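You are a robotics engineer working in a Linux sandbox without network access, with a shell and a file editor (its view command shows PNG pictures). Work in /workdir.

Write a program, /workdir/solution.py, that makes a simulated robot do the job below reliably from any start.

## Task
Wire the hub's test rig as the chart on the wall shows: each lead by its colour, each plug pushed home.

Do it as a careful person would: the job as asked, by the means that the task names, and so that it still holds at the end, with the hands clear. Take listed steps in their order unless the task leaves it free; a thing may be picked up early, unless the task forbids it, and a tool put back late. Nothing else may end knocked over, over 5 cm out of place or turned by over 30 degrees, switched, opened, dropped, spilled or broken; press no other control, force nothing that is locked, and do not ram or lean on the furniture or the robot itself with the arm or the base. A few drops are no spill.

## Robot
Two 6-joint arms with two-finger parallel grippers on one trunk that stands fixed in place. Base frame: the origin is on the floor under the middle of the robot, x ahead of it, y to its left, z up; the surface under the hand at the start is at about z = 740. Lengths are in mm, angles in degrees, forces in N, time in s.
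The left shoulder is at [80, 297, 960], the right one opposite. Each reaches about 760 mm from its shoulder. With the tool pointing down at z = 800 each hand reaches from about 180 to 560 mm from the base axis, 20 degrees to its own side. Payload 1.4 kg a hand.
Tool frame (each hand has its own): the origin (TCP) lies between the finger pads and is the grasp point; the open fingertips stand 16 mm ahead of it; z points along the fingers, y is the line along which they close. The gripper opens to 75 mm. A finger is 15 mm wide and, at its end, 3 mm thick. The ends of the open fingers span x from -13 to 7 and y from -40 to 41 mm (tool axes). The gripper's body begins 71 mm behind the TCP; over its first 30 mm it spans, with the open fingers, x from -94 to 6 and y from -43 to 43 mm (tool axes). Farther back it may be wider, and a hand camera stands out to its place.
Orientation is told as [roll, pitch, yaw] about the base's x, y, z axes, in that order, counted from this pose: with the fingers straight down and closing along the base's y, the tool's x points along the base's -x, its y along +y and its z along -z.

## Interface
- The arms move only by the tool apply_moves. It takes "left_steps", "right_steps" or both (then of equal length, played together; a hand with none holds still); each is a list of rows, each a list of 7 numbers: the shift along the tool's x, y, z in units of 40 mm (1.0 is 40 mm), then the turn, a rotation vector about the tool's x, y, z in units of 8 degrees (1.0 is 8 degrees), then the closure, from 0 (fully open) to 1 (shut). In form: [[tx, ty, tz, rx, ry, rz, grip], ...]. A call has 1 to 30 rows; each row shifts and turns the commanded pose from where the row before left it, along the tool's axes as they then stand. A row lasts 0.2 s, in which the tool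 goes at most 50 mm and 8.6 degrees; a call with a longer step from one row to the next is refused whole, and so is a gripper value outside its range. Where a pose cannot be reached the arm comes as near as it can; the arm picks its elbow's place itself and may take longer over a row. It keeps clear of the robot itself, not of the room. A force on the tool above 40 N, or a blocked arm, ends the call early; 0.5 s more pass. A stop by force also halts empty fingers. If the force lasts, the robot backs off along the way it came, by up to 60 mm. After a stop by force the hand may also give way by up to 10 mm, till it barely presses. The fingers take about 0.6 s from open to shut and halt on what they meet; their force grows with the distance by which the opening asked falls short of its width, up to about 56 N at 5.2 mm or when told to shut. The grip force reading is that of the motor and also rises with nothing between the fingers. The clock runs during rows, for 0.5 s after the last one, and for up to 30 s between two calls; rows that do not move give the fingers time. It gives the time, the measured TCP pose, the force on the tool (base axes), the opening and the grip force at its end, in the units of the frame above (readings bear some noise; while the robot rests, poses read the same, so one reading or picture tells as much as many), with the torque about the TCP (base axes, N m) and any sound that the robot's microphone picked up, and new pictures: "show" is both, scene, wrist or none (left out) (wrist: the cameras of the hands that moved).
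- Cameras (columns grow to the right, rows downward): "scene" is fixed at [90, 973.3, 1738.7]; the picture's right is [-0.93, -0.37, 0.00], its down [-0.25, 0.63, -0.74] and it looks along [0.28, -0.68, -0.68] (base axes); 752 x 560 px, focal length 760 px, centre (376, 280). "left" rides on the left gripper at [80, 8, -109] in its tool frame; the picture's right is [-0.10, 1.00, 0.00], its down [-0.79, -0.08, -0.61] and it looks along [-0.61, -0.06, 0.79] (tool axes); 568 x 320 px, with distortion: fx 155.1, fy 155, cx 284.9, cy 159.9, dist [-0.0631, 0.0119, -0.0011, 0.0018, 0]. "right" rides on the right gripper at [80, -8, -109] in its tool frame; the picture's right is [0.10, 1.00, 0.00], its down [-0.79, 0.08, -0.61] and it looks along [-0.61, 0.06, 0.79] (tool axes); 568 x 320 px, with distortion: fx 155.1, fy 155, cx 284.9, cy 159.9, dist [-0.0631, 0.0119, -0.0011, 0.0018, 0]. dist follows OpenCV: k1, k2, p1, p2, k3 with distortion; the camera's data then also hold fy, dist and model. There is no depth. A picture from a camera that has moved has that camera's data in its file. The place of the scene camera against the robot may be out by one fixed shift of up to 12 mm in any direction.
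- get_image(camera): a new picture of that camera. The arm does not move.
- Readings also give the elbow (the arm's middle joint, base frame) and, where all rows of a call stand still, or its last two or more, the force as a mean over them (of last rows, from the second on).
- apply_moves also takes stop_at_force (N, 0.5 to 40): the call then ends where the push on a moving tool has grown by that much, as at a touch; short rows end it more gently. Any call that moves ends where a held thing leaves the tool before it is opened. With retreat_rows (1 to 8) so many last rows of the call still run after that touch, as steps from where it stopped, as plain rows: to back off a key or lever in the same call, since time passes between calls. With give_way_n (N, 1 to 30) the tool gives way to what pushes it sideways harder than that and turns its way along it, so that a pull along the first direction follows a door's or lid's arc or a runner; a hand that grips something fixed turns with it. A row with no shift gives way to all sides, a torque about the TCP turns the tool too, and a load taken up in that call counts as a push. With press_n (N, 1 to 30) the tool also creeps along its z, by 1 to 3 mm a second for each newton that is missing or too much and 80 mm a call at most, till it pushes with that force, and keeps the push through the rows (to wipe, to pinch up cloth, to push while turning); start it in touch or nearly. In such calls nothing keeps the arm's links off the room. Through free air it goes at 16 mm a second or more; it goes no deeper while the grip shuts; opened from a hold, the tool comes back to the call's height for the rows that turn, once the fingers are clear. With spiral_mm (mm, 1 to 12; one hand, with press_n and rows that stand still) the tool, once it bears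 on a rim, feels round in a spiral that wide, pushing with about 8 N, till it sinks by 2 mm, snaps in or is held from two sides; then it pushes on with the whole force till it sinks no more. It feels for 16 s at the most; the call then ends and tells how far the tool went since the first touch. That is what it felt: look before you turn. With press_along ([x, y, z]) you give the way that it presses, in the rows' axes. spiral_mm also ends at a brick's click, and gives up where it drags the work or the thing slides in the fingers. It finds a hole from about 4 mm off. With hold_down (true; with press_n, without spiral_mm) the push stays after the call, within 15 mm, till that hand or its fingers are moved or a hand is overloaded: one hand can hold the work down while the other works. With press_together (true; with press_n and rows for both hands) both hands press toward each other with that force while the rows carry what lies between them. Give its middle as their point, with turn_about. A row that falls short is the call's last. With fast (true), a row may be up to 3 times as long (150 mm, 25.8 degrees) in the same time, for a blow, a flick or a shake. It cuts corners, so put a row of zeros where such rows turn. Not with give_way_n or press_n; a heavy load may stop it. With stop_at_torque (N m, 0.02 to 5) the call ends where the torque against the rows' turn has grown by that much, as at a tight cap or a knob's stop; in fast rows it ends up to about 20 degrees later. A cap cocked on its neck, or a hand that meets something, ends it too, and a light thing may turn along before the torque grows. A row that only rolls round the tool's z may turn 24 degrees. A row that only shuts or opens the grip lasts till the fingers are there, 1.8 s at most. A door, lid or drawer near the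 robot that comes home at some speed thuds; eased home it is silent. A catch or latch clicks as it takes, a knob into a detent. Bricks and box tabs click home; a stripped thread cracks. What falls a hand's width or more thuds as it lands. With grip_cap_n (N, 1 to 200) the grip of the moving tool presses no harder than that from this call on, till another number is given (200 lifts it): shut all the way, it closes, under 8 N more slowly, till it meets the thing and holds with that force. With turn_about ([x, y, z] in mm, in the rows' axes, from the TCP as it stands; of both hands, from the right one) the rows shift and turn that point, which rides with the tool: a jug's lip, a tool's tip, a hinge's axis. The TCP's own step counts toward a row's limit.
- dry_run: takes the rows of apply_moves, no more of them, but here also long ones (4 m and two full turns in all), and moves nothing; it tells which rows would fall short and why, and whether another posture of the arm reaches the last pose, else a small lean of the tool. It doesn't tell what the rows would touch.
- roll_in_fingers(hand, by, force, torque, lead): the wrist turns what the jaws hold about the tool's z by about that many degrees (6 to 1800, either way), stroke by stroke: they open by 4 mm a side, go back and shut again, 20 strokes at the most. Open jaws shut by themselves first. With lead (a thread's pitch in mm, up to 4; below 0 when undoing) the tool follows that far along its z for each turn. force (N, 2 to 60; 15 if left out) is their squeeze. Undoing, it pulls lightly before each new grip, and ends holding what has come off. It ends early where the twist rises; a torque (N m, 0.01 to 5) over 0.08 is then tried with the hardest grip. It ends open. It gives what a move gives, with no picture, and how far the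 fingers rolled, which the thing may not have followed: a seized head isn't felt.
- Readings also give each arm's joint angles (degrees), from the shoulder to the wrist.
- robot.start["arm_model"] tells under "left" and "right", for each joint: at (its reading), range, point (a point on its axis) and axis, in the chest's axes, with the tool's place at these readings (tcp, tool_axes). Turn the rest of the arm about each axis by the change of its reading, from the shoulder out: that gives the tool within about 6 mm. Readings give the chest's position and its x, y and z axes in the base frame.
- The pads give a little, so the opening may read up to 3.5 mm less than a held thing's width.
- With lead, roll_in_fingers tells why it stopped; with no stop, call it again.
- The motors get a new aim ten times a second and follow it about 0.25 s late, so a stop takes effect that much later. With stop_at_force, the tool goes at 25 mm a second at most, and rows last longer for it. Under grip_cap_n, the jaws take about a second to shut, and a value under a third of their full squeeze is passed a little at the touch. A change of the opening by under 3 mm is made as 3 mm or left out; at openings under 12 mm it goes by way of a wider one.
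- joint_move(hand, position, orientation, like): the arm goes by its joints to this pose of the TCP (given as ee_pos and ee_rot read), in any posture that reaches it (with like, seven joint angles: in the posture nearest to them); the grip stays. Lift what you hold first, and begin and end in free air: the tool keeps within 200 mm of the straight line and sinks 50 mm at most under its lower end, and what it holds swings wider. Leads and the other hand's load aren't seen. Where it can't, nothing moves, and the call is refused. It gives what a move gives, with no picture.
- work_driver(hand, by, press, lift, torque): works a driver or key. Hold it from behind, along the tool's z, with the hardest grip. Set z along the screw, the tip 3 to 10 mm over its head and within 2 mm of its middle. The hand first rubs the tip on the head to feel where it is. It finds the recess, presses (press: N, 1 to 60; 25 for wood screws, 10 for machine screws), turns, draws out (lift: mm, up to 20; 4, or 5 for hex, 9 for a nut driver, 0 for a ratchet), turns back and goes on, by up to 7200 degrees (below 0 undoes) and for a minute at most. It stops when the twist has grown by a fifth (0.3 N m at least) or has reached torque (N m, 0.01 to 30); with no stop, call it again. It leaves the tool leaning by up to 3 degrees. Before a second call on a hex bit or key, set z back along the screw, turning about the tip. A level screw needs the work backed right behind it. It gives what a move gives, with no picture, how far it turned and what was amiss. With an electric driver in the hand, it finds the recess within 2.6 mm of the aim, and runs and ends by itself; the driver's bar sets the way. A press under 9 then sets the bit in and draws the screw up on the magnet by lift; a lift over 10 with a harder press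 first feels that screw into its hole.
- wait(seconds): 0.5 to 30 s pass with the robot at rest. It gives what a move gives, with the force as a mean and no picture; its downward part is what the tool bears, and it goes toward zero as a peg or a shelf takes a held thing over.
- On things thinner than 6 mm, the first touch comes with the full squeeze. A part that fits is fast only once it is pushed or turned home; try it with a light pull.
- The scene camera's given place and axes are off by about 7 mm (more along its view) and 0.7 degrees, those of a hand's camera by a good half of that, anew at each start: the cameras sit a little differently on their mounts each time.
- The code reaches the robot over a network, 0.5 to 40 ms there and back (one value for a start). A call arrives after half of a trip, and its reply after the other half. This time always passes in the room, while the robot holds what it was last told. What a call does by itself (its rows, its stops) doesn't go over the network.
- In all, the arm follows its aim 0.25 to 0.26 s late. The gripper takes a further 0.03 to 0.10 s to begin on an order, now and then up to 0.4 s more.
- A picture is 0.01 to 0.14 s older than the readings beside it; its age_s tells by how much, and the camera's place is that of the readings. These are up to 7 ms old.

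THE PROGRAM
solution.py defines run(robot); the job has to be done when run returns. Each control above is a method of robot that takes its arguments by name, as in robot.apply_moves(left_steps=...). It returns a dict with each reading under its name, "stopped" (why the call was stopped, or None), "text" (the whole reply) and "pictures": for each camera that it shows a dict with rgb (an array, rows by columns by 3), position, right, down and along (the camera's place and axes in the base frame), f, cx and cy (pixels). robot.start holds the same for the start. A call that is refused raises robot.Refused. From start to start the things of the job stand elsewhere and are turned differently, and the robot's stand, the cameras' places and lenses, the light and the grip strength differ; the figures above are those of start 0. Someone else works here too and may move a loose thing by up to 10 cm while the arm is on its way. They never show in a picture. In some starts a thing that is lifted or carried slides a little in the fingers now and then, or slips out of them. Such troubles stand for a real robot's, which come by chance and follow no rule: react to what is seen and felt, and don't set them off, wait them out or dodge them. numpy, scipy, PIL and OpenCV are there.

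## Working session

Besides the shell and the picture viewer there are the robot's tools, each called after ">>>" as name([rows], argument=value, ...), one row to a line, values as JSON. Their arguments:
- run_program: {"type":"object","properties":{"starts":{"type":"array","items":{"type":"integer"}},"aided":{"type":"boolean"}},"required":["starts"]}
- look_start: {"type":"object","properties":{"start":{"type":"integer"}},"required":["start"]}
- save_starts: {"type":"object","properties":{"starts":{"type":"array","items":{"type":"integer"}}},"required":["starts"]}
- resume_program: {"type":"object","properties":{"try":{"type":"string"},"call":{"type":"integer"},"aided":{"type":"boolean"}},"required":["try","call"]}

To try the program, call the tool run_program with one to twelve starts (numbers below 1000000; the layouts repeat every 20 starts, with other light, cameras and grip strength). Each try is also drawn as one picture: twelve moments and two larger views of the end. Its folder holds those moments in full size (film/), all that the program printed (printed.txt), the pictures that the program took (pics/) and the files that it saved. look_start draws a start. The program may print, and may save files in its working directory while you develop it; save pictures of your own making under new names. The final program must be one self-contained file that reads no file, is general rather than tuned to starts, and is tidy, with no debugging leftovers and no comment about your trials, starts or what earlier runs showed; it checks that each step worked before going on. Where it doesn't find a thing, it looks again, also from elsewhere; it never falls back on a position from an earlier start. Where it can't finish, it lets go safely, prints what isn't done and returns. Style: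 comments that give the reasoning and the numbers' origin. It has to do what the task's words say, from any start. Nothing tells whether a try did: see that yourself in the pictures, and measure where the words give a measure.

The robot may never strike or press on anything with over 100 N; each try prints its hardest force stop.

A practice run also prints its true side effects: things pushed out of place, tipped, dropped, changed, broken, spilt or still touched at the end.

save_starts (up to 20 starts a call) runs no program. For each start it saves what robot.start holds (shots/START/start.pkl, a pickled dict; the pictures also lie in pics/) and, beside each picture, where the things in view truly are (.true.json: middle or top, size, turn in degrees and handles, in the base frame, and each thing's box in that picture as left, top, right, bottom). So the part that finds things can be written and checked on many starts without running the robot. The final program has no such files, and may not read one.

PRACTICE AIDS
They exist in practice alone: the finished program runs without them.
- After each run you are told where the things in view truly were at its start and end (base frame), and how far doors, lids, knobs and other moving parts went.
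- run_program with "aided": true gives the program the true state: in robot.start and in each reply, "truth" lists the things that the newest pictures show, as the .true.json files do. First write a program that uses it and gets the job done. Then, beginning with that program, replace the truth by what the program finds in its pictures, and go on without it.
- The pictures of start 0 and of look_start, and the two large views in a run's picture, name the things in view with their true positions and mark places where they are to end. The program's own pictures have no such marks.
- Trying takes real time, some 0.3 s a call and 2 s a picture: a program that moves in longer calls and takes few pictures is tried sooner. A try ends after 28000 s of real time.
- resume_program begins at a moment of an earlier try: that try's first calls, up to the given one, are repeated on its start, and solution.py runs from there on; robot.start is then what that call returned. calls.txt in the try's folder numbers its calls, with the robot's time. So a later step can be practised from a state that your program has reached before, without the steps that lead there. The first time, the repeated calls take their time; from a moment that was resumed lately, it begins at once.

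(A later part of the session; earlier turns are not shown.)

```bash
cd /workdir; cat src/50_hand.py
```

```text
# ------------------------------------------------------------ handling a plug

LEAN = 40.0     # leaning so far, the gripper's body clears the tall boxes and its camera the bench
BODY = -13.2    # where the fingertips' middle takes a plug: on its body, 7 mm clear of the box when it is home
FACE = -1.8     # where a tip that misses its socket comes to rest
CAPTURE = 1.2   # a socket's chamfer takes a tip that lands this far off
SQUASH = 0.9    # in a full grip the opening reads this much less than the width held
ALOFT = 70.0    # an empty hand travels so high, as a cord may stand up in a loop
DIP = 1.2       # a push lifts a plug's nose by about this angle, so it starts that much down
PUSHES = (22, 22, 22, 23, 24, 26)   # in newtons; a catch snaps at up to 20
ROCK = 6.5      # a plug jams that is pitched half as many degrees off its socket


def grasp_of(plug, lean=LEAN, station=BODY, reverse=False):
    """The tool's pose in the frame of a lying plug: fingertips on the bench, `station` mm along the plug."""
    sin, cos = np.sin(np.radians(lean)), np.cos(np.radians(lean))
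    tool = leaning([-16 * sin, 0, 16 * cos + 6.2 * sin - plug.body[2] / 2], lean)
    return pose(euler(yaw=180 * reverse), (station, 0, 0)) @ tool


def hand_points(gap):
    """Points all over the fingers, the gripper's body and its camera, in the tool frame."""
    pieces = finger_pieces(gap, 4) + finger_pieces(0, 3)
    pieces.append(np.array([(x, y, z) for z in (-71, -101) for x in (-94, 6) for y in (-43, 43)], float))
    pieces.append(np.array([(x, y, z) for z in (-100, -140) for x in (60, 105) for y in (-25, 25)], float))
    parts = np.linspace(0, 1, 7)[:, None, None, None]
    return np.concatenate([(parts * p + (1 - parts) * p[:, None]).reshape(-1, 3) for p in pieces])


def is_clear(tool, gap, seated):
    """Whether the hand can come straight down to this pose without meeting the boxes or the seated plugs."""
    x, y, z = carry(tool, hand_points(gap)).T
    for left, right, _, top, *_ in FRONTS:
        if np.any((x > -3.5) & (-y > left - 4) & (-y < right + 4) & (z < top + 5)):
            return False
    for s, kind in (SOCKETS[name] for name in seated):
        half = np.where(x > -29, PLUGS[kind].body[1] / 2 + 2, 4.5)
        if np.any((x > -42) & (np.abs(y + s) < half) & (z < 7)):
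            return False
    return True


def held_at(view, T):
    """The pose in the tool frame of a plug that lay at T: the jaws have centred and squared it."""
    seen = inverse(view.tool) @ T
    return pose(turn([0, np.degrees(np.arctan2(-seen[2, 0], seen[0, 0])), 0]), (seen[0, 3], 0.3, seen[2, 3]))


def from_hand(view):
    """The same picture with its camera's pose in the tool frame."""
    seen = copy.copy(view)
    seen.T, seen.tool = inverse(view.tool) @ view.T, np.eye(4)
    return seen


class Hole:
    """What is known of where a socket lies as seen from the held plug: a chance for each offset (y, z).

    `risen` is how far above its reckoned place a picture shows the tip. That
    is an illusion more often than not, but the plug may have slid in the fingers.
    """

    def __init__(self, risen):
        self.offsets = grid(np.arange(-3, 3.01, 0.25), np.arange(-5, 5.01, 0.25))
        self.untried = np.ones(len(self.offsets))
        self.risen = risen
        self.expect(FACE)

    def expect(self, face):
        """A tip that meets the face early is farther from the camera than was thought, and so lower."""
        self.face, self.chances = np.clip(face, -5, 0.5), 0
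        early = max(0, FACE - 0.5 - self.face)
        for weight, height, spread in ((1, 0, 0.6), (0.3 * ramp(abs(self.risen), 1, 2), -self.risen, 0.9)):
            off = (self.offsets - (0, height + 0.5 * early)) / (0.5, spread + 0.3 * early)
            self.chances = self.chances + weight * self.untried * (1 + (off ** 2).sum(1) / 4) ** -3

    def taken(self, landing):
        return 0.92 / (1 + np.exp((np.abs(self.offsets - landing).max(1) - CAPTURE) / 0.15))

    def chance(self, landing):
        return self.chances @ self.taken(landing) / self.chances.sum()

    def best(self):
        return max(self.offsets, key=self.chance)

    def missed(self, landing):
        self.untried *= 1 - self.taken(landing)


class Hand(Arm):
    """An arm that can take a plug, push it into a socket or lay it down."""

    overshoot = 0.0   # how far beyond its stance the tool has to be sent; learnt as it goes
    pull = np.zeros(6)   # the strain of the held plug's cord on the joints

    def take(self, goal, opening, height, leeway=2.2, askew=None):
        """Come down on a thing of this height and shut the fingers; they open only just above it, to part cords.

        Returns a picture, or None if they stay more than `leeway` too high.
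        A plug that does not lie flat is met at the pose `askew`, held lightly
        and pressed flat; the picture's `dragged` tells how far that moved it.
        """
        stop = goal if askew is None else askew
        self.opening, self.pull = 2, np.zeros(6)
        self.travel(shift(z=height + 14) @ stop, ALOFT)
        self.look('above')
        self.move(shift(z=height + 4) @ stop, step=12)
        self.grip(opening)
        for depth in (1.0, 3.5):
            self.move(shift(z=-depth) @ stop, step=3.5)
            met = self.look('down').tool
            log('down', nudge_of(inverse(stop) @ met)[3:], met[:3, 3] - stop[:3, 3], self.force())   #DBG
            if met[2, 3] - stop[2, 3] < 1.0:
                break
        if met[2, 3] - stop[2, 3] > leeway:
            return None
        self.grip(0)
        if askew is not None:
            self.pause(4)
            self.go(grip_cap_n=3)
            log('light', self.gap())   #DBG
            q = self.angles_for(goal)
            self.move(goal, step=4)
            self.send(q + self.lead(q, [0, 0, 16], (0, 0, -10)), 15)
            self.pause(2)
            self.send(q + self.lead(q, [0, 0, 16], (0, 0, -1)), 45)
            self.go()
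            self.pause(2)
            self.go(grip_cap_n=200)
        view = self.look('shut')
        view.dragged = (carry(view.tool, [0, 0, 14]) - carry(met, [0, 0, 14])) * [1, 1, 0] * (askew is not None)
        return view

    def holds(self, plug):
        return abs(self.gap() + SQUASH - plug.body[1]) < 0.9

    def let_go(self, width):
        """Open the fingers a little and draw them out upwards."""
        self.grip(width + 8)
        here = self.tool(self.bound_for)
        self.move(here @ shift(z=-12), step=12)
        self.move(shift(z=20) @ here @ shift(z=-25))

    def lay_down(self, goal, low=False):
        """Take what is held to this pose of the tool, or as near as the hand can come down."""
        width = self.gap()
        goal = shift(z=max(0.5, BENCH - 1 - carry(goal, hand_points(width + 12))[:, 2].min())) @ goal
        self.travel(shift(z=12) @ goal, goal[2, 3] + 14 if low else 32, step=20 if low else 30)
        self.look('lay')
        self.move(goal, step=5)
        self.go()
        self.let_go(width + 4)

    def aloft(self, tool, z):
        """This pose of the tool raised to height z, and tilted as far as the wrist needs that there; or None."""
        tilts = (pose(turn([0, -tilt, 0]) @ tool[:3, :3], (*tool[:2, 3], z)) for tilt in (0, 15, 30, 45, 60))
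        return next(filter(self.reaches, tilts), None)

    def hoist(self, over, drop):
        """Lift the held lead, which will hang `drop` deep, clear of all, and let its end down under the pose `over`.

        It leaves the bench slowly, so that it swings little. It comes down
        slowly, so that the bench stops the swing where that is lowest.
        """
        here, touch = self.tool(self.bound_for), BENCH + drop
        for tool, z, step in ((here, touch - 100, 25), (here, touch + 20, 10), (here, touch + 110, 20),
                              (over, touch + 110, 20), (over, touch + 30, 20), (over, touch - 25, 6)):
            goal = self.aloft(tool, z)
            if goal is not None:
                self.move(goal, step=step)
            self.look('pull')   #DBG
        self.robot.get_image(camera="scene")   #DBG

    def landing(self, q, tip, x):
        """The posture in which a swing of the wrist alone brings the tip to the plane x, and where it meets it."""
        for _ in range(3):
            q = q + self.WRIST_PITCH * (x - carry(self.tool(q), tip)[0]) / self.rates(q, tip)[0, 3]
        return q, carry(self.tool(q), tip)

    def stand_off(self, target, tip):
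        """Come down to 6 mm before `target`, so that a swing of the wrist will land the tool there.

        The shoulder sticks and slips by millimetres, so it makes one steady
        move, repeated if it ends too far out. The rest is left to aim().
        """
        spot = carry(target, tip)
        stance = self.tool(self.landing(self.angles_for(target), tip, spot[0] - 6)[0])
        for again in range(3):
            if again:
                self.move(stance @ shift(z=-14))
            self.move(stance @ shift(z=self.overshoot - 5), step=15)
            self.move(stance @ shift(z=self.overshoot), step=3)
            view = self.look('standoff')
            short = carry(inverse(view.tool), stance[:3, 3])[2]
            self.overshoot += 0.5 * np.clip(short, -2, 2)
            log('short', short, self.overshoot)   #DBG
            if abs(short) < 1.3:
                break
        return view

    def aim(self, spot, tip):
        """Step the elbow and the wrist's yaw until the swing lands on the spot. Returns the miss that is left."""
        for k in range(7):
            q = self.angles()
            touch, lands = self.landing(q, tip, spot[0])
            miss, rates = spot - lands, self.rates(touch, tip)
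            log('miss', miss[1:])   #DBG
            if np.abs(miss).max() < 0.35 + 0.1 * k or k == 6:
                break
            step = np.r_[0, 0, np.linalg.solve(rates[:, 2:5], miss), 0]
            if abs(step[2]) > 3:   # more would tilt the plug by as many degrees
                break
            if abs(step[2]) < 0.45:
                step = np.r_[0, 0, 0, 0, np.linalg.solve(rates[:2, 3:5], miss[:2])[1], 0]
            else:
                step[3] += (self.landing(touch, tip, spot[0] - 6)[0] - q)[3]
            command = self.commanded()
            moved = np.abs(step) > 0.08
            lead = np.sign(step) * np.maximum(0.8 * self.LAG, np.sign(step) * (command - q) + 0.06)   # it sticks under less
            if k == 0 or np.any(self.strain() * step < 0):
                lead = np.sign(step) * 0.8 * self.LAG + self.strain()
            command[moved] = (q + 0.85 * step + lead)[moved]
            self.send(command, 5)
            self.go()
        return miss

    def pressing(self, q, tip, force):
        """The command that, in posture q, pushes the tip ahead with this force, friction overcome."""
        ahead = self.angles_for(shift(1) @ self.tool(q), q) - q
        friction = self.LAG * np.clip(ahead / 0.03, -1, 1) * np.clip(force / 8, -1, 1)
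        return q + self.lead(q, tip, (force, 0, -0.07 * force)) + friction + self.pull

    def feel(self, tip, mouth, tag):
        """End the moves and see where the held plug's tip has got to, counted from the socket's mouth."""
        view = self.look(tag)
        log(tag, carry(inverse(mouth) @ view.tool, tip), 'rot', turn_of(view.tool @ inverse(leaning([0, 0, 0], LEAN))), 'F', self.force(), self.gap(), self.heard)   #DBG
        return carry(inverse(mouth) @ view.tool, tip)

    def bring(self, plug, held, mouth):
        """Carry the held plug before a socket. Returns whether it is still held, and no cord holds the hand back."""
        self.travel(shift(FACE - plug.tip[0] - 16, 0, 20) @ mouth @ inverse(held), step=35)
        self.look('far')
        return self.holds(plug) and not self.held_back()

    def plug_in(self, plug, held, mouth):
        """Find the socket with the held plug and push it home. `held` is the plug's pose in the tool frame."""
        def target(offset=(0, 0), x=FACE):
            return mouth @ nudge([x, *offset, 0, DIP, 0]) @ shift(-plug.tip[0]) @ inverse(held)

        view = self.stand_off(target(), carry(held, [plug.tip[0], 0, 0]))
        seen = fit_plug([from_hand(view)], plug, held, near(held, [2, 0.5, 2.5, 0.5, 5, 1]))[0]
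        slid = nudge_of(inverse(held) @ seen)
        log('slid', slid, carry(inverse(held) @ seen, [plug.tip[0], 0, 0])[2])   #DBG
        if abs(slid[4]) > 14 or abs(slid[2]) > 4 or not self.holds(plug):
            return False
        held = held @ nudge(slid * [0, 0.6, 0.2, 0, 0.2, 0.5])   # the shares that agree with where sockets are then felt
        tip = carry(held, [plug.tip[0], 0, 0])
        hole = Hole(carry(inverse(held) @ seen, [plug.tip[0], 0, 0])[2])
        for attempt in range(7):
            offset, face = hole.best(), hole.face
            spot = carry(mouth, [face + 0.2, *offset])
            if np.abs(self.aim(spot, tip)).max() > 1.0:
                self.move(self.tool() @ shift(z=-14))
                self.stand_off(target(offset, face), tip)
                self.aim(spot, tip)
            # The touch: the wrist swings on until it would press with 2.5 N.
            start, command = self.angles(), self.commanded()
            touch = self.landing(start, tip, face)[0]
            self.pull = self.strain()
            command[3:] = (touch + self.pull)[3:]
            command[3] += self.lead(touch, tip, (2.5, 0, 0))[3] + self.LAG[3] * np.sign(touch[3] - start[3])
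            log('pull', self.pull[3:])   #DBG
            self.heard = ""
            self.send(command, 5)
            first = self.feel(tip, mouth, 'touch')
            if not -6 < first[0] < 2.5:
                return False
            if hole.chance(first[1:]) > 0.35 * hole.chance(offset) or attempt and first[0] > face + 0.5:
                # A push of 12 N leaves a tip that the chamfer has taken about a millimetre deeper.
                self.send(self.pressing(self.angles(), tip, 12), 22)
                self.pause()
                self.send(command, 45)
                second = self.feel(tip, mouth, 'probe')
                if second[0] - first[0] > 0.55 or second[0] > 0.8:
                    return self.push_home(plug, held, mouth)
                hole.missed(second[1:])
                hole.expect(second[0])
            else:
                hole.expect(first[0] + 0.1)
            q = self.angles()
            back = self.landing(q, tip, first[0] - 6)[0]
            self.send(back + self.pull + self.LAG * np.sign(back - q), 6)
            self.look('back')
        return False

    def shove(self, tip, spot, orientations, force):
        """Push the tip towards a spot with this force, while the tool turns about it through these orientations.

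        The command runs some 200 mm ahead of the soft arm for that. It comes
        back within the same call, or the arm would be taken to be blocked.
        """
        postures = [self.angles_for(pose(axes, spot - axes @ tip), self.angles()) for axes in orientations]
        self.send(self.pressing(postures[0], tip, force), 25 if len(postures) == 1 else 45)
        if len(postures) == 1:
            self.pause(2)
        else:
            self.send(self.pressing(postures[1], tip, force), 7)
        self.send(self.pressing(postures[-1], tip, 1.5), 45)
        return self.go()

    def push_home(self, plug, held, mouth, pushes=PUSHES):
        """Push until the catch snaps. Returns whether it did.

        The plug's pitch in the fingers is not well known, so all pushes but the
        first rock it, farther and farther to the side that lets it in deeper.
        """
        tip, home = carry(held, [plug.tip[0], 0, 0]), mouth @ inverse(held)
        first = place = carry(inverse(mouth) @ self.tool(), tip)
        # A plug that enters with the hand too high hangs nose down in the fingers, by 2 degrees to the millimetre.
        droop = 2 * (first[2] - np.clip(first[2], -0.7, 0.7))
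        side, rocked, sweep = 1 if droop < 0 else -1, Counter(), np.zeros(1)
        self.heard = ""
        for count, force in enumerate(pushes):
            spot = carry(mouth, place + [0.6 * (plug.tip[0] - place[0]), 0, 0])
            pitches = np.clip(DIP - droop + sweep, -20, 12)   # beyond these the hand meets the bench or the boxes
            steady = self.shove(tip, spot, [turn([0, pitch, 0]) @ home[:3, :3] for pitch in pitches], force)
            before, place = place, self.feel(tip, mouth, 'push')
            if "snap" in self.heard:
                if count or not steady:   # a plug that is not square snaps up to 3 mm short of home
                    self.shove(tip, carry(mouth, place + [2, 0, 0]), [self.tool()[:3, :3]], force)
                    self.feel(tip, mouth, 'last')   #DBG
                return True
            skidded = np.abs(place - first)[1:].max() > 3 or place[0] < first[0] - 1.5
            given_way = place[0] > plug.tip[0] + 3.5   # in the fingers, which would meet the box next
            if skidded or given_way or count > 1 and place[0] < first[0] + 0.5:
                break
            if count and place[0] < before[0] + 0.7:
                side = -side
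            sweep = side * ROCK * (rocked[side] + np.arange(2))
            rocked[side] += 1
        return False

    def withdraw(self):
        """Draw the held plug out of its socket, pulling no harder than it takes. Returns whether it came."""
        q, back = self.angles(), shift(-28) @ self.tool()
        for force in (6, 11, 16, 22):
            self.send(self.pressing(q, np.zeros(3), -force), 15)
            self.bound_for = q
            self.move(back, step=25)
            self.go()
            log('withdraw', force, self.tool()[:3, 3] - back[:3, 3], self.gap(), self.heard)   #DBG
            if self.tool()[0, 3] < back[0, 3] + 14:
                return True
        return False
```

```bash
cd /workdir; cat src/05_debug.py src/10_geometry.py src/30_arm.py
```

```text
import sys; sys.path.insert(0,'/workdir/dev')   #DBG
from dbg import log, note, odd, record, truth, layout   #DBG
import copy
import itertools
from collections import Counter

import cv2
import numpy as np
from PIL import Image, ImageDraw, ImageFont
from scipy.optimize import least_squares
from scipy.spatial.transform import Rotation

# ------------------------------------------------------------------ geometry
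# Poses are 4 x 4 matrices, lengths are mm and angles degrees. The "rig frame"
# has its origin in the middle of the first socket, x into the boxes' common
# front, y to the left and z up.

FINGERS_DOWN = np.diag([-1.0, 1.0, -1.0])


def pose(rotation=None, position=(0, 0, 0)):
    T = np.eye(4)
    T[:3, :3] = np.eye(3) if rotation is None else rotation
    T[:3, 3] = position
    return T


def turn(vector):
    """Rotation matrix of a rotation vector in degrees."""
    return cv2.Rodrigues(np.radians(np.asarray(vector, float)))[0]


def turn_of(rotation):
    return Rotation.from_matrix(rotation[:3, :3]).as_rotvec(degrees=True)


def nudge(x):
    """The pose that shifts by x[:3] and turns by the rotation vector x[3:6]."""
    return pose(turn(x[3:6]), x[:3])


def nudge_of(T):
    return np.r_[T[:3, 3], turn_of(T)]


def shift(x=0.0, y=0.0, z=0.0):
    return pose(position=(x, y, z))


def inverse(T):
    return pose(T[:3, :3].T, -T[:3, :3].T @ T[:3, 3])


def carry(T, points):
    return np.asarray(points, float) @ T[:3, :3].T + T[:3, 3]


def euler(roll=0.0, pitch=0.0, yaw=0.0):
    return Rotation.from_euler("xyz", [roll, pitch, yaw], degrees=True).as_matrix()


def leaning(position, lean, yaw=0.0):
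    """Tool pose with the fingers pointing down and `lean` degrees forward."""
    return pose(euler(0, -lean, yaw) @ FINGERS_DOWN, position)


def heading(T):
    """Which way a pose's x axis points, seen from above."""
    return np.degrees(np.arctan2(T[1, 0], T[0, 0]))


def blur(image, sigma):
    return cv2.GaussianBlur(image, (0, 0), sigma)


class View:
    """A picture together with its lens and the pose T of its camera."""

    def __init__(self, picture):
        self.rgb = picture["rgb"].astype(np.float32)
        self.grey = self.rgb @ np.float32([0.4, 0.45, 0.15])
        self.focal = np.array([picture["f"], picture.get("fy", picture["f"])], float)
        self.centre = np.array([picture["cx"], picture["cy"]], float)
        self.dist = np.array(picture.get("dist", np.zeros(5)), float)
        axes = np.array([picture[k] for k in ("right", "down", "along")], float).T
        self.told = pose(Rotation.from_matrix(axes).as_matrix(), picture["position"])
        self.T = self.told

    def project(self, points, T=None):
        """Pixels of points; those behind or far beside the lens land far outside."""
        T = self.T if T is None else T
        q = (np.asarray(points, float) - T[:3, 3]) @ T[:3, :3]
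        depth = np.maximum(q[..., 2], 1e-3)
        x, y = np.clip(q[..., 0] / depth, -4, 4), np.clip(q[..., 1] / depth, -4, 4)
        k1, k2, p1, p2, k3 = self.dist
        r2 = x * x + y * y
        k = 1 + r2 * (k1 + r2 * (k2 + r2 * k3))
        u = x * k + 2 * p1 * x * y + p2 * (r2 + 2 * x * x)
        v = y * k + 2 * p2 * x * y + p1 * (r2 + 2 * y * y)
        return np.stack([u, v], -1) * self.focal + self.centre

    def rays(self, pixels):
        matrix = np.array([[self.focal[0], 0, self.centre[0]], [0, self.focal[1], self.centre[1]], [0, 0, 1]])
        flat = cv2.undistortPoints(np.asarray(pixels, float).reshape(-1, 1, 2), matrix, self.dist)[:, 0]
        return np.c_[flat, np.ones(len(flat))] @ self.T[:3, :3].T

    def on_level(self, pixels, z):
        rays = self.rays(pixels)
        return self.T[:3, 3] + rays * ((z - self.T[2, 3]) / rays[:, 2])[:, None]

    def inside(self, pixels, margin=2):
        size = np.array(self.grey.shape[::-1])
        return np.all((pixels > margin) & (pixels < size - 1 - margin), axis=-1)

    @staticmethod
    def sample(image, pixels):
        pixels = pixels.astype(np.float32)
        return cv2.remap(image, pixels[..., 0], pixels[..., 1], cv2.INTER_LINEAR, borderMode=cv2.BORDER_REPLICATE)


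# ------------------------------------------------------------------ the arms

JOINTS = [0, 1, 3, 4, 5, 6]   # of the seven angles that are told, the third is a dummy

# A finger's cross sections in the tool frame, measured from its outline in the
# hand cameras: z, x of its far edge, x of its near edge, thickness at each.
FINGER = [(16, -7.2, 6.2, 2.5, 3.1), (-13, -27.3, 7.6, 4.0, 7.4), (-35, -40.1, 7.6, 8.0, 16.5),
          (-71, -94.0, 7.6, 10.0, 30.0)]


def finger_pieces(gap, sections=3):
    """Both fingers as convex pieces of eight corners each."""
    pieces = []
    for side in (1, -1):
        rings = [[(far, side * (gap / 2 + 0.7), z), (near, side * (gap / 2 + 0.7), z),
                  (near, side * (gap / 2 + thick), z), (far, side * (gap / 2 + thin), z)]
                 for z, far, near, thin, thick in FINGER[:sections]]
        pieces += [np.array(a + b) for a, b in zip(rings, rings[1:])]
    return pieces


def finger_outline(view, gap, mount):
    """Points on the fingers' outline (tool frame) and its outward direction in the picture."""
    points, outward = [], []
    for piece in finger_pieces(gap):
        pixels = view.project(piece, mount)
        hull = cv2.convexHull(pixels.astype(np.float32), returnPoints=False)[:, 0]
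        for a, b in zip(hull, np.roll(hull, -1)):
            if piece[a, 2] != piece[b, 2] or piece[a, 2] == FINGER[0][0]:   # no cut between two pieces
                along = pixels[b] - pixels[a]
                count = max(1, int(np.linalg.norm(along) / 3))
                points += [piece[a] + (piece[b] - piece[a]) * (k + 0.5) / count for k in range(count)]
                outward += [np.array([along[1], -along[0]]) / np.linalg.norm(along)] * count
    return np.array(points), np.array(outward)


class Chain:
    """An arm's kinematics as the motors see it, in the base frame."""

    def __init__(self, start, side):
        model = start["arm_model"][side]
        chest = pose(np.array(start["chest axes"], float).T, start["chest position"])
        self.zero = np.array(model["at"])[JOINTS]
        self.limits = np.array(model["range"])[JOINTS]
        self.points = carry(chest, np.array(model["point"])[JOINTS])
        axes = np.array(model["axis"])[JOINTS] @ chest[:3, :3].T
        self.axes = axes / np.linalg.norm(axes, axis=1, keepdims=True)
        self.tool = chest @ pose(Rotation.from_matrix(np.array(model["tool_axes"]).T).as_matrix(), model["tcp"])

    def forward(self, q):
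        """The tool's pose, and its Jacobian in mm and degrees for each degree."""
        T, axes, points = np.eye(4), [], []
        for axis, point, angle in zip(self.axes, self.points, q - self.zero):
            axes.append(T[:3, :3] @ axis)
            points.append(carry(T, point))
            R = turn(axis * angle)
            T = T @ pose(R, point - R @ point)
        T = T @ self.tool
        return T, np.vstack([np.radians(np.cross(axes, T[:3, 3] - np.array(points))).T, np.transpose(axes)])

    def solve(self, goal, q):
        """Joint angles near q that put the tool at goal, or None."""
        q = np.array(q, float)
        for _ in range(40):
            T, J = self.forward(q)
            error = np.r_[goal[:3, 3] - T[:3, 3], turn_of(goal[:3, :3] @ T[:3, :3].T)]
            if np.abs(error).max() < 0.01:
                return q
            step = np.linalg.lstsq(J, error, rcond=None)[0]
            q += step / max(1, np.abs(step).max() / 15)
        return None


class Arm:
    """One arm with its hand camera. Poses going in and out are true poses in the rig frame.

    The motors' readings are off by some degrees, so a Kalman filter keeps
    estimating 18 numbers from each picture of the rig: the joints' offsets,
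    the camera's seat on the hand and the rig's place before the robot.
    """

    # How far a joint's command must lead it before it moves (measured on slow sweeps).
    LAG = np.array([0.3, 0.85, 0.45, 0.7, 0.4, 0.4])
    # The joints are springs: 80 and, in the wrist, 10 N m to the radian (from force readings against their lag).
    STIFFNESS = np.array([80e3, 80e3, 80e3, 10e3, 10e3, 10e3])
    WRIST_PITCH = np.eye(6)[3]

    def __init__(self, robot, side, finder, rig):
        self.robot, self.side, self.finder = robot, side, finder
        self.chain = Chain(robot.start, side)
        self.reading = robot.start
        self.command = self.told()
        self.opening = 75.0
        self.heard = ""
        self.rows = []
        self.bound_for = self.angles()
        self.seat = inverse(self.told()) @ View(robot.start["pictures"][side]).told
        self.rig = rig
        self.state = np.zeros(18)
        self.doubt = np.diag(np.r_[1, 1, 1, 3, 1, 4, 4, 4, 4, 0.4, 0.4, 0.4, 15, 15, 8, 0.3, 0.3, 1] ** 2)
        self.last_look = self.angles()

    # --- where the hand is

    def told(self):
        return pose(euler(*self.reading[self.side + "_ee_rot"]) @ FINGERS_DOWN, self.reading[self.side + "_ee_pos"])

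    def angles(self):
        """The motors' angles; the pose is told more finely than they are."""
        coarse = np.array(self.reading[self.side + "_joint angles"])[JOINTS]
        fine = self.chain.solve(self.told(), coarse)
        return coarse if fine is None else fine

    def tool(self, q=None, state=None):
        q = self.angles() if q is None else q
        state = self.state if state is None else state
        return inverse(self.rig @ nudge(state[12:])) @ self.chain.forward(q + state[:6])[0]

    def mount(self, state=None):
        return self.seat @ nudge((self.state if state is None else state)[6:12])

    def rig_pose(self):
        return self.rig @ nudge(self.state[12:])

    def angles_for(self, goal, near=None):
        near = self.chain.zero * [0, 1, 1, 1, 1, 0] if near is None else near
        q = self.chain.solve(self.rig_pose() @ goal, near + self.state[:6])
        return None if q is None else q - self.state[:6]

    def reaches(self, *goals):
        """Whether the arm takes all these poses with room to spare, in its joints and from the robot's stand."""
        for goal in goals:
            # Dry runs show the stand to bar the camera within 190 and the fingers within 230 mm.
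            places = carry(self.rig_pose() @ goal, [self.seat[:3, 3], (0, 0, 0)])
            if np.any((places[:, 0] < (197, 237)) & (places[:, 2] < 880)):
                return False
            q = self.angles_for(goal)
            if q is None or np.any(q < self.chain.limits[:, 0] + [5, 5, 30, 5, 5, 5]):   # nor with a straight elbow
                return False
            if np.any(q > self.chain.limits[:, 1] - 5):
                return False
        return True

    def rates(self, q, point):
        """How a point of the tool moves with each joint, in mm to the degree."""
        here = carry(self.tool(q), point)
        return np.transpose([(carry(self.tool(q + 0.01 * e), point) - here) / 0.01 for e in np.eye(6)])

    def lead(self, q, point, force):
        """How far each joint's command must lead it to press with this force at a point of the tool."""
        return np.degrees(np.degrees(self.rates(q, point).T @ np.array(force, float)) / self.STIFFNESS)

    def gap(self):
        return self.reading[self.side + "_opening"]

    def force(self):
        return np.array(self.reading.get(self.side + "_mean force", self.reading[self.side + "_wrist_force"]))

    def look(self, tag=''):
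        """End the moves, take a picture and learn from it. Its `fixed` tells whether the rig was seen."""
        self.go()
        view = View(self.robot.get_image(camera=self.side)["pictures"][self.side])
        q = self.angles()
        # Play and sag in the joints change with every move, the more the longer it is.
        wander = 0.1 + 0.008 * np.minimum(np.abs(q - self.last_look), 30)
        self.doubt[:6, :6] += np.diag(wander ** 2)
        self.last_look = q
        for _ in range(2):
            guess = self.tool(q) @ self.mount()
            H = np.transpose([nudge_of(inverse(guess) @ self.tool(q, x) @ self.mount(x)) / 0.01
                              for x in self.state + 0.01 * np.eye(18)])
            expected = H @ self.doubt @ H.T
            view.T = guess
            information = self.finder.locate(view, expected)
            view.fixed = information is not None
            if not view.fixed:
                break
            correction = nudge_of(inverse(guess) @ view.T)
            linear = np.abs(correction[3:]).max() < 1   # a longer step has to be taken again from where it ends
            self.learn(H, correction, information if linear else np.zeros((6, 6)))
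            if linear:
                break
        view.tool = view.T @ inverse(self.mount())
        view.gap = self.gap()
        note(self, view, tag)   #DBG
        return view

    def learn(self, H, correction, information):
        """Kalman update: a fit with this information has moved H @ state by `correction`."""
        expected = H @ self.doubt @ H.T
        gain = self.doubt @ H.T @ np.linalg.inv(expected)
        self.state = self.state + gain @ correction
        doubt = self.doubt - gain @ (expected - np.linalg.inv(np.linalg.inv(expected) + information)) @ gain.T
        self.doubt = (doubt + doubt.T) / 2

    def find_fingers(self, groups):
        """Learn the camera's seat from the fingers' outline. Each group holds views with one opening.

        The fingers are darker than nearly all that passes behind them, so the
        brightest value of each pixel leaves them alone on a light ground.
        """
        view = groups[0][0]
        images = [blur(np.max([v.grey for v in group], 0), 0.7) for group in groups]
        gaps = [group[0].gap for group in groups]
        H = np.eye(18)[6:12]
        whiten = np.linalg.inv(np.linalg.cholesky(H @ self.doubt @ H.T))
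        start = self.mount()

        def contrast(offset):
            total = 0.0
            for image, (points, outward) in zip(images, outlines):
                pixels = view.project(points, start @ nudge(offset))[None]
                total += (view.sample(image, pixels + 1.5 * outward) - view.sample(image, pixels - 1.5 * outward)).sum()
            return total

        outlines = [finger_outline(view, gap, start) for gap in gaps]
        grid = np.arange(-12.0, 12.1, 1.5)
        x = max((np.array([a, b, c, 0, 0, 0]) for a in grid for b in grid for c in (-7, 0, 7)), key=contrast)
        for reach in (4, 3, 2, 2):
            steps = np.arange(-reach, reach + 0.01, 0.25)
            edges = []
            for image, gap in zip(images, gaps):
                points, outward = finger_outline(view, gap, start @ nudge(x))
                pixels = view.project(points, start @ nudge(x))
                profile = view.sample(image, pixels[:, None] + outward[:, None] * steps[:, None])
                rise = np.gradient(cv2.GaussianBlur(profile, (9, 1), 2), axis=1)
                edges.append((points, outward, pixels + outward * steps[rise.argmax(1), None]))
            points, outward, pixels = (np.concatenate(part) for part in zip(*edges))

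            def misfit(x):
                return np.r_[((view.project(points, start @ nudge(x)) - pixels) * outward).sum(1) / 0.5, whiten @ x]

            fit = least_squares(misfit, x, loss="soft_l1")
            x = fit.x
        if np.median(np.abs(fit.fun[:-6])) > 1:
            return False
        self.learn(H, x, fit.jac[:-6].T @ fit.jac[:-6])
        return True

    # --- moving: rows are gathered, and played by go() or look()

    def send(self, posture, step=45.0):
        """Add rows, of at most `step` mm and 8 degrees, that take the motors' command to this posture."""
        goal = self.chain.forward(posture)[0]
        way, spin = goal[:3, 3] - self.command[:3, 3], turn_of(inverse(self.command) @ goal)
        count = int(max(1, np.ceil(np.linalg.norm(way) / step), np.ceil(np.linalg.norm(spin) / 8)))
        for k in range(count):
            axes = self.command[:3, :3] @ turn(spin * k / count)
            self.rows.append([*(axes.T @ way / count / 40), *(spin / count / 8), 1 - self.opening / 75])
        self.command = goal

    def pause(self, rows=1):
        self.rows += [[0.0] * 6 + [1 - self.opening / 75]] * rows

    def grip(self, opening):
        self.opening = opening
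        self.pause(2)

    def move(self, *goals, step=45.0):
        """Go through these poses, leading each joint by its lag."""
        for goal in goals:
            q, aim = self.bound_for, self.angles_for(goal)
            if aim is None:
                continue
            aim = np.clip(aim, *(self.chain.limits + [4, -4]).T)
            if abs(aim[5] - q[5]) > 90:   # the shorter way round might run into the wrist's stop
                halfway = pose(self.tool((q + aim) / 2)[:3, :3], (self.tool(q)[:3, 3] + goal[:3, 3]) / 2)
                between = self.angles_for(halfway, (q + aim) / 2)
                self.send((q + aim) / 2 if between is None else between, step)
            self.send(aim + self.LAG * np.clip((aim - q) / 0.3, -1, 1), step)
            self.bound_for = aim

    def travel(self, goal, height=32.0, step=45.0):
        """Go to a pose by way of a height that clears the plugs and their cords."""
        ends = (self.tool(self.bound_for), goal)
        self.move(*[shift(z=height - T[2, 3]) @ T for T in ends if T[2, 3] < height - 8], goal, step=step)

    def go(self, **options):
        """Play the rows. Returns whether all of them ran."""
        rows, self.rows = np.array(self.rows).tolist(), []
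        whole = True
        while rows and whole:
            self.reading = self.robot.apply_moves(**{self.side + "_steps": rows[:30]}, **options)
            self.heard += self.reading.get("heard", "")
            rows = rows[30:]
            whole = not self.reading["stopped"] and "out of reach" not in self.reading["text"]
        if not whole:
            log("halt", self.side, odd(self.reading))   #DBG
            self.regain()
        self.bound_for = self.angles()
        return whole

    def regain(self):
        """After a halt the commanded pose is unknown; a joint move to where the tool stands sets it anew."""
        self.command = self.told()
        try:
            self.reading = self.robot.joint_move(hand=self.side, position=self.reading[self.side + "_ee_pos"],
                                                 orientation=self.reading[self.side + "_ee_rot"],
                                                 like=self.reading[self.side + "_joint angles"])
        except self.robot.Refused as refusal:
            print("The %s arm goes on from its measured pose: %s" % (self.side, refusal))

    def commanded(self):
        q = self.chain.solve(self.command, self.angles())
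        return self.angles() if q is None else q

    def held_back(self):
        """Whether something keeps the tool from its command; by itself it stays under 12 mm from it sideways."""
        return np.linalg.norm((self.command - self.told())[:2, 3]) > 22

    def strain(self):
        """How far the command leads the wrist's joints beyond their friction, as it must against a taut cord."""
        lead = self.commanded() - self.angles()
        return (lead - np.clip(lead, -self.LAG, self.LAG)) * [0, 0, 0, 1, 1, 1]
```

```bash
cd /workdir; cat src/20_rig.py src/40_plugs.py
```

```text
# ------------------------------------------------------------------- the rig
# The rig's make: five boxes screwed to one plate, their fronts flush and all
# sockets in one row. The numbers were measured from close pictures (good to
# 0.2 mm); "s" is the distance to the right of the first socket, so y = -s.

BENCH = -47.4   # the bench top lies this far under the row of sockets
WALL = 157.0    # and the chart this far behind the fronts

SOCKETS = {     # name: (s, the kind of plug that it takes)
    "network LAN": (0, "network"), "computer LAN": (60, "network"),
    "computer 12 V": (96, "round"), "computer USB": (132, "wide"),
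    "supply 12 V": (196, "round"), "supply 5 V": (236, "round"),
    "hub 5 V": (302, "round"), "hub HOST": (332, "narrow"),
    "hub 1": (362, "wide"), "hub 2": (392, "wide"), "hub 3": (422, "wide"), "hub 4": (452, "wide"),
    "tester A": (533, "narrow"), "tester B": (569, "narrow"),
    "tester C": (605, "narrow"), "tester D": (641, "narrow"),
}
# Each lead's sockets as the chart shows them, the left one first. The leads are done in this order: a wide
# span draws its cord close to the rig, which leaves the most room for the leads that wait behind it.
CHART = {
    "red": ("hub 1", "tester C"), "green": ("hub 2", "tester A"),
    "purple": ("hub 4", "tester B"), "blue": ("hub 3", "tester D"),
    "orange": ("network LAN", "computer LAN"), "grey": ("computer USB", "hub HOST"),
    "white": ("supply 5 V", "hub 5 V"), "black": ("computer 12 V", "supply 12 V"),
}
MOUTHS = {"network": (13.2, 9.4), "round": (6.2, 6.2), "wide": (13.0, 5.4), "narrow": (9.2, 3.4)}
FRONTS = [      # left, right, bottom, top, grey of the paint, grey of the print
    (-22, 24, -43, 38, 180, 35), (41, 152, -43, 49, 46, 200), (172, 260, -43, 78, 85, 205),
    (283.5, 470, -15, 39, 118, 35), (503, 669, -43, 79, 60, 205),
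]
DISPLAYS = [(180.2, 254.0, 34.1, 57.9), (520.0, 653.5, 34.1, 57.9)]
LABELS = [      # text, middle (s, z), width, height
    ("NETWORK", 0.23, 31.46, 39.6, 5.7), ("LAN", 0.58, 17.61, 23.8, 8.6),
    ("TEST COMPUTER", 96.87, 41.47, 97.4, 8.4), ("LAN", 60.37, 17.63, 23.9, 8.7),
    ("12 V", 96.34, 17.84, 25.1, 8.7), ("USB", 131.98, 17.78, 24.3, 8.8),
    ("POWER SUPPLY", 217.45, 71.51, 78.0, 7.1), ("12 V", 196.28, 17.69, 25.1, 8.7),
    ("5 V", 236.11, 17.61, 23.3, 11.0), ("DESK HUB", 376.93, 31.52, 67.0, 9.3),
    ("5 V", 302.0, 17.64, 23.4, 10.9), ("HOST", 332.1, 17.64, 25.2, 6.5),
    ("1", 360.79, 17.6, 5.3, 10.9), ("2", 391.49, 17.71, 7.9, 10.9),
    ("3", 421.54, 17.67, 7.7, 10.9), ("4", 451.59, 17.53, 9.1, 11.1),
    ("LOAD TESTER", 586.41, 71.49, 90.3, 9.5), ("A", 532.5, 17.42, 10.9, 11.2),
    ("B", 568.62, 17.67, 9.6, 10.9), ("C", 604.49, 17.71, 10.0, 11.0), ("D", 640.58, 17.66, 9.6, 10.8),
]
STRIP = (-70.0, 720.0, -60.0, 120.0)   # the part of the front plane that is looked at


def draw_front():
    """The rig's front as a grey drawing, 4 pixels to the mm."""
    image = np.full((int(4 * (STRIP[3] - STRIP[2])), int(4 * (STRIP[1] - STRIP[0]))), 120, np.float32)
    s = STRIP[0] + (np.arange(image.shape[1]) + 0.5) / 4
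    z = STRIP[3] - (np.arange(image.shape[0]) + 0.5) / 4

    def paint(cover, grey):
        image[:] += np.clip(cover, 0, 1) * (grey - image)

    def box(left, right, bottom, top):
        across = np.clip(4 * np.minimum(s - left, right - s) + 0.5, 0, 1)
        return np.outer(np.clip(4 * np.minimum(z - bottom, top - z) + 0.5, 0, 1), across)

    for *edges, grey, _ in FRONTS:
        paint(box(*edges), grey)
    for left, right, bottom, top in DISPLAYS:
        paint(box(left - 1, right + 1, bottom - 1, top + 1), 35)
        paint(box(left, right, bottom, top), 133)
    for at, kind in SOCKETS.values():
        for rim, grey in ((0.9, 105), (0, 35)):
            w, h = np.array(MOUTHS[kind]) / 2 + rim
            disc = 4 * (w - np.hypot(s - at, z[:, None])) + 0.5
            paint(disc if kind == "round" else box(at - w, at + w, -h, h), grey)
    font = ImageFont.load_default(100)
    for text, at, level, width, height in LABELS:
        sheet = Image.new("L", (1100, 160))
        ImageDraw.Draw(sheet).text((20, 10), text, 255, font, stroke_width=3)
        word = np.asarray(sheet.crop(sheet.getbbox()), np.float32) / 255
        u = ((s - at) / width + 0.5) * word.shape[1] + 9.5
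        v = ((level - z) / height + 0.5) * word.shape[0] + 9.5
        cover = View.sample(blur(np.pad(word, 10), 2), np.stack(np.meshgrid(u, v), -1))
        paint(cover, next(f[5] for f in FRONTS if f[0] < at < f[1]))
    return image


def landmarks():
    """Small patches of the front (left, right, bottom, top) that fix a camera well."""
    patches = []
    for _, at, level, width, height in LABELS:
        pieces = max(1, round(width / 30))
        cuts = at + np.linspace(-1, 1, pieces + 1) * (width / 2 + (4 if width < 12 else 1.5))
        patches += [(a, b, level - height / 2 - 2, level + height / 2 + 2) for a, b in zip(cuts, cuts[1:])]
    for left, right, bottom, top in DISPLAYS:
        patches += [(left - 4, left + 12, bottom - 4, top + 4), (right - 12, right + 4, bottom - 4, top + 4)]
    return patches


class RigFinder:
    """Finds where a camera is from the print on the rig's front.

    The picture is redrawn as the front would look from straight ahead if the
    camera's guessed pose were right. Where patches of the drawing turn up in
    it tells how the pose has to be corrected; this is done from coarse to fine.
    """

    def __init__(self):
        self.drawing = draw_front()
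        self.scaled = {}
        self.fine = landmarks()
        self.coarse = [(-22, 24, -10, 38), (41, 152, -10, 49), (172, 260, -10, 78), (283, 365, -15, 39),
                       (345, 410, -15, 39), (385, 470, -15, 39), (503, 590, -10, 79), (582, 669, -10, 79)]

    def _scale(self, mm):
        if mm not in self.scaled:
            s = np.arange(STRIP[0], STRIP[1], mm)
            z = np.arange(STRIP[3], STRIP[2], -mm)
            S, Z = np.meshgrid(s, z)
            pixels = np.stack([4 * (S - STRIP[0]) - 0.5, 4 * (STRIP[3] - Z) - 0.5], -1)
            self.scaled[mm] = np.stack([0 * S, -S, Z], -1), View.sample(blur(self.drawing, 4 * mm), pixels)
        return self.scaled[mm]

    def matches(self, view, patches, mm, reach, least):
        """For each patch that is found: its place on the rig, its pixel and its likeness."""
        plane, drawing = self._scale(mm)
        pixels = view.project(plane)
        seen = view.inside(pixels)
        strip = view.sample(view.grey, pixels)
        places, found, likeness = [], [], []
        pad = int(reach / mm)
        for left, right, bottom, top in patches:
            u0, u1 = int((left - STRIP[0]) / mm), int((right - STRIP[0]) / mm) + 2
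            v0, v1 = int((STRIP[3] - top) / mm), int((STRIP[3] - bottom) / mm) + 2
            a, b = max(u0 - pad, 0), max(v0 - pad, 0)
            if not seen[b:v1 + pad, a:u1 + pad].any():
                continue
            score = cv2.matchTemplate(strip[b:v1 + pad, a:u1 + pad], drawing[v0:v1, u0:u1], cv2.TM_CCOEFF_NORMED)
            _, best, _, (i, j) = cv2.minMaxLoc(score)
            if best < least or not (0 < i < score.shape[1] - 1 and 0 < j < score.shape[0] - 1):
                continue
            if not seen[b + j:b + j + v1 - v0, a + i:a + i + u1 - u0].all():
                continue
            across, down = peak(score[j, i - 1:i + 2]), peak(score[j - 1:j + 2, i])
            middle = plane[(v0 + v1) // 2, (u0 + u1) // 2]
            places.append(middle)
            found.append(middle - mm * np.array([0, a + i + across - u0, b + j + down - v0]))
            likeness.append(best)
        return np.reshape(places, (-1, 3)), view.project(np.reshape(found, (-1, 3))), np.array(likeness)

    def locate(self, view, doubt):
        """Correct view.T, whose error (a nudge) has the covariance `doubt`.

        Returns the information matrix of what was seen, or None, with view.T
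        left as it was, if too few landmarks agree.
        """
        guess = view.T
        whiten = np.linalg.inv(np.linalg.cholesky(doubt))
        stages = [(self.fine, 1.0, 8, 0.6, 1.0), (self.fine, 0.6, 3, 0.7, 0.2)]
        if np.trace(doubt[:3, :3]) > 6 ** 2:
            stages = [(self.coarse, 2.0, 50, 0.5, 3.0), (self.coarse, 2.0, 20, 0.5, 2.0)] + stages[:1] + stages
        for patches, mm, reach, least, noise in stages:
            places, pixels, _ = self.matches(view, patches, mm, reach, least)
            if len(places) < 2:
                view.T = guess
                return None
            start = view.T

            def misfit(x):
                error = (view.project(places, start @ nudge(x)) - pixels) / noise
                error /= (1 + (error ** 2).sum(1, keepdims=True) / 4) ** 0.35   # lets wrong matches count little
                return np.r_[error.ravel(), whiten @ nudge_of(inverse(guess) @ start @ nudge(x))]

            fit = least_squares(misfit, np.zeros(6), x_scale=[1, 1, 1, 0.2, 0.2, 0.2], method="lm")
            view.T = start @ nudge(fit.x)
        agree = np.linalg.norm(view.project(places) - pixels, axis=1) < 0.5
        view.landmarks = int(agree.sum())
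        if agree.sum() < 6 or agree.mean() < 0.6:
            view.T = guess
            return None
        seen = fit.jac[:-6][np.repeat(agree, 2)]
        return seen.T @ seen

    def mouth_likeness(self, view, socket):
        """How well a picture shows this socket's empty mouth (1 at best), or None where it is out of sight."""
        s, kind = SOCKETS[socket]
        plane, drawing = self._scale(0.6)
        w, h = np.array(MOUTHS[kind]) / 2 + 3.5
        u0, u1 = int((s - w - STRIP[0]) / 0.6), int((s + w - STRIP[0]) / 0.6) + 2
        v0, v1 = int((STRIP[3] - h) / 0.6), int((STRIP[3] + h) / 0.6) + 2
        pixels = view.project(plane[v0 - 1:v1 + 1, u0 - 1:u1 + 1])
        if not view.inside(pixels).all() or view.sample(hand_mask(view), pixels).max() > 0.1:
            return None
        return cv2.matchTemplate(view.sample(view.grey, pixels), drawing[v0:v1, u0:u1], cv2.TM_CCOEFF_NORMED).max()

    def discover(self, view, camera):
        """Find the rig in a picture whose camera has the pose `camera` over the floor. Returns the rig's pose or None.

        The hub, the one large yellow thing with that print, gives the first guess.
        """
        hue, colour, light = cv2.split(cv2.cvtColor(blur(view.rgb, 1).astype(np.uint8), cv2.COLOR_RGB2HSV))
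        yellow = (hue > 16) & (hue < 32) & (colour > 140) & (light > 70)
        _, _, stats, middles = cv2.connectedComponentsWithStats(yellow.astype(np.uint8))
        for blob in 1 + np.argsort(-stats[1:, cv2.CC_STAT_AREA])[:4]:
            view.T = camera
            hub = view.on_level(middles[blob], BENCH_HEIGHT - BENCH + 22)[0]
            for farther in (0, -30, 30, -60, 60):
                rig = shift(*(hub + [farther - 12, 377, -22]))
                view.T = inverse(rig) @ camera
                if self.locate(view, np.diag([25, 25, 25, 3, 3, 3]) ** 2) is not None and view.landmarks >= 9:
                    return camera @ inverse(view.T)
        return None


def peak(three):
    """Where a parabola through three neighbouring values peaks."""
    return 0.5 * (three[0] - three[2]) / min(three[0] - 2 * three[1] + three[2], -1e-9)


BENCH_HEIGHT = 740.0   # over the floor, as the robot's description gives it


# ----------------------------------------------------------------- the plugs
# A plug's frame has its origin in the middle of the shoulder where the metal
# tip leaves the body, x towards the tip and z up as the plug lies.


class Plug:
    """One make of plug: body and tip as (length, width, height), and the cone that takes the cord."""

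    def __init__(self, body, tip, cone, round_=False):
        self.body, self.tip, self.cone, self.round = body, tip, cone, round_
        length, wide, narrow = cone
        self.parts = [prism(0, tip[0], tip[1:], tip[1:], round_),
                      prism(-body[0], 0, body[1:], body[1:], round_),
                      prism(-body[0] - length, -body[0], (narrow, narrow), (wide, wide), True)]


def prism(back, front, back_size, front_size, round_):
    """The faces of a box or cone along x, as quadrilaterals with their outward normals."""
    if round_:
        angles = np.arange(10) * np.pi / 5
        ring = 0.51 * np.c_[np.cos(angles), np.sin(angles)]
    else:
        ring = 0.5 * np.array([(1, 1), (-1, 1), (-1, -1), (1, -1)])
    n = len(ring)
    a, b = np.c_[np.full(n, back), ring * back_size], np.c_[np.full(n, front), ring * front_size]
    faces = [(a[k], a[(k + 1) % n], b[(k + 1) % n], b[k]) for k in range(n)]
    for k in range(n // 2 - 1):
        corners = [k, k + 1, n - 2 - k, n - 1 - k]
        faces += [b[corners], a[corners[::-1]]]
    faces = np.array(faces)
    normals = np.cross(faces[:, 2] - faces[:, 0], faces[:, 3] - faces[:, 1])
    return faces, normals / np.linalg.norm(normals, axis=1, keepdims=True)


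PLUGS = {
    "wide": Plug((25.5, 15.6, 7.6), (7.7, 12, 4.5), (12, 7.5, 4.2)),
    "narrow": Plug((25.5, 12.2, 6.3), (4.8, 8.3, 2.6), (12, 6.3, 4.2)),
    "round": Plug((25.7, 9.6, 9.6), (8, 4.6, 4.6), (12, 7.5, 4.2), True),
    "network": Plug((25.5, 13.7, 11.8), (10.4, 12.4, 7.2), (12, 7.5, 4.2)),
}
ON_SIDE = {kind: Plug(*[(length, height, width) for length, width, height in (plug.body, plug.tip)], plug.cone)
           for kind, plug in PLUGS.items() if not plug.round}


def edge_ramps(corners, pixels):
    """For polygons (..., corner, 2), clockwise on the screen: how much of each pixel lies within each edge."""
    along = np.roll(corners, -1, axis=-2) - corners
    inward = np.stack([along[..., 1], -along[..., 0]], -1) / (np.linalg.norm(along, axis=-1, keepdims=True) + 1e-9)
    depth = inward.astype(np.float32) @ pixels.T - (inward * corners).sum(-1, keepdims=True).astype(np.float32)
    return np.clip(depth + 0.5, 0, 1)


class Patch:
    """The part of a picture round a plug, and how well a pose of the plug explains it.

    The plug is drawn as layers whose colours are left free (so light and
    reflections need not be known); the best colours follow by least squares.
    """

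    def __init__(self, view, plug, T, margin=6):
        self.view = view
        outline = view.project(carry(T, np.concatenate([faces.reshape(-1, 3) for faces, _ in plug.parts])))
        self.low = np.maximum(np.floor(outline.min(0)).astype(int) - margin, 0)
        high = np.minimum(np.ceil(outline.max(0)).astype(int) + margin + 1, view.grey.shape[::-1])
        self.usable = bool(np.all(high - self.low > 2 * margin) and np.all(high - self.low < 200))
        if not self.usable:
            return
        self.shape = tuple((high - self.low)[::-1])
        self.pixels = np.stack(np.meshgrid(*map(np.arange, self.shape[::-1])), -1).reshape(-1, 2).astype(np.float32)
        self.image = blur(view.rgb[self.low[1]:high[1], self.low[0]:high[0]], 0.5).reshape(-1, 3)
        self.fingers = np.zeros(len(self.pixels), np.float32)
        for piece in finger_pieces(view.gap, 4):
            hull = cv2.convexHull(view.project(carry(view.tool, piece)).astype(np.float32), clockwise=True)[:, 0]
            self.fingers = np.maximum(self.fingers, edge_ramps(hull - self.low, self.pixels).min(0))
        cover = 1 - self.layers(plug, T)[:, :, -1]
        distance = cv2.distanceTransform((cover < 0.5).astype(np.uint8), cv2.DIST_L2, 3).ravel()
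        hidden = cv2.dilate(self.fingers.reshape(self.shape), np.ones((3, 3))).ravel()
        self.used = np.flatnonzero((distance <= margin) & (hidden < 0.5))
        self.usable = len(self.used) > 100
        self.weight = np.ones(len(self.used), np.float32)
        self.place = (self.pixels[self.used] - self.pixels[self.used].mean(0)) / 20 if self.usable else None

    def layers(self, plug, T):
        """Cover and shading of tip, body and cone, and what is left of the background."""
        eye = carry(inverse(T), self.view.T[:3, 3])
        free = np.ones(len(self.pixels), np.float32)
        drawn = np.zeros((3, 4, len(self.pixels)), np.float32)
        order = (0, 1, 2) if eye[0] > 0 else (2, 1, 0) if eye[0] < -plug.body[0] else (1, 0, 2)
        for k in order:
            faces, normals = plug.parts[k]
            facing = ((eye - faces[:, 0]) * normals).sum(1) > 0
            ramps = edge_ramps(self.view.project(carry(T, faces[facing])) - self.low, self.pixels)
            cover = np.maximum(ramps[:, 0] + ramps[:, 2] - 1, 0) * np.maximum(ramps[:, 1] + ramps[:, 3] - 1, 0)
            drawn[k] = np.c_[np.ones(facing.sum()), normals[facing]].T.astype(np.float32) @ cover * free
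            free = np.maximum(free - drawn[k, 0], 0)
        stack = np.vstack([drawn[0, [0, 2]], drawn[1], drawn[2, [0, 2, 3]], free])
        return blur(np.ascontiguousarray(stack.T).reshape(*self.shape, -1), 0.85)

    def basis(self, plug, T):
        layers = self.layers(plug, T)
        free = layers[:, :, -1]
        shade = [(free * blur(1 - free, sigma)).ravel()[self.used] for sigma in (2.0, 4.5)]   # its shadow
        layers = layers.reshape(len(self.pixels), -1)[self.used]
        return np.c_[layers, layers[:, -1:] * self.place, np.transpose(shade)]

    def explain(self, plug, T):
        """Fit the colours for this pose and weigh the pixels anew. Returns the weighted error."""
        basis, image = self.basis(plug, T), self.image[self.used]
        for _ in range(2):
            weighted = basis * self.weight[:, None]
            self.solver = np.linalg.inv(weighted.T @ weighted + 0.03 * np.eye(basis.shape[1])) @ weighted.T
            self.colours = self.solver @ (image * self.weight[:, None])
            error = image - basis @ self.colours
            # Hue is far steadier than brightness, so each mix of the colours counts by its own scatter.
            felt = error * self.weight[:, None]
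            self.scatter = felt.T @ felt / (self.weight ** 2).sum() + np.eye(3)
            self.whiten = np.linalg.inv(np.linalg.cholesky(4 * self.scatter)).T.astype(np.float32)
            self.weight = 1 / np.sqrt(1 + ((error @ self.whiten) ** 2).sum(1) / 3)
        self.weighted, self.model = weighted, basis @ self.colours
        return (error * self.weight[:, None] @ self.whiten).ravel()

    def change(self, plug, T):
        """How the drawing changes with another pose, beyond what other colours could do."""
        delta = (self.basis(plug, T) @ self.colours - self.model) * self.weight[:, None]
        return ((delta - self.weighted @ (self.solver @ delta)) @ self.whiten).ravel()


def fit_plug(views, plug, T, belief, rounds=8):
    """The pose near T that explains the views best, and its covariance; belief(T) adds whitened misfits."""
    steps = np.diag([0.2, 0.2, 0.2, 0.5, 0.5, 0.5])
    for k in range(rounds):
        if k % 3 == 0:
            patches = [p for p in (Patch(view, plug, T, 8 if k == 0 else 6) for view in views) if p.usable]
        misfit = np.concatenate([p.explain(plug, T) / 2 for p in patches] + [-belief(T)])
        J = np.transpose([np.concatenate([p.change(plug, T @ nudge(d)) / 2 for p in patches]
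                                         + [belief(T @ nudge(d)) - belief(T)]) / d.sum() for d in steps])
        doubt = np.linalg.inv(J.T @ J)
        step = doubt @ J.T @ misfit
        T = T @ nudge(1.3 * step)
        if np.abs(step / steps.diagonal()).max() < 0.1:
            break
    return T, doubt, patches


def near(guess, sigmas):
    return lambda T: nudge_of(inverse(guess) @ T) / np.array(sigmas, float)


def lying_at(plug, x, y, yaw):
    return pose(euler(yaw=yaw), (x, y, BENCH + plug.body[2] / 2))


def fit_lying(views, plug, place):
    """How much of the views a plug leaves unexplained that lies flat near this place, and its best place."""
    start = lying_at(plug, *place)
    T, _, patches = fit_plug(views, plug, start, near(start, (10, 10, 0.1, 0.3, 0.3, 10)), 12)
    return np.mean([np.linalg.slogdet(p.scatter)[1] for p in patches] or [99]), place_of(T)


def fit_free(views, plug, place):
    """A plug's pose when it need not lie flat: its place, how far its middle is raised, its roll and its pitch."""
    start = lying_at(plug, *place)
    T = fit_plug(views, plug, start, near(start, (10, 10, 8, 0.3 if plug.round else 25, 15, 10)), 12)[0]
    half = plug.body[0] / 2
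    x, y, z = carry(T, [-half, 0, 0])
    return behind(np.array([x, y, heading(T)]), -half), z - start[2, 3], *turn_of(inverse(start) @ T)[:2]
```

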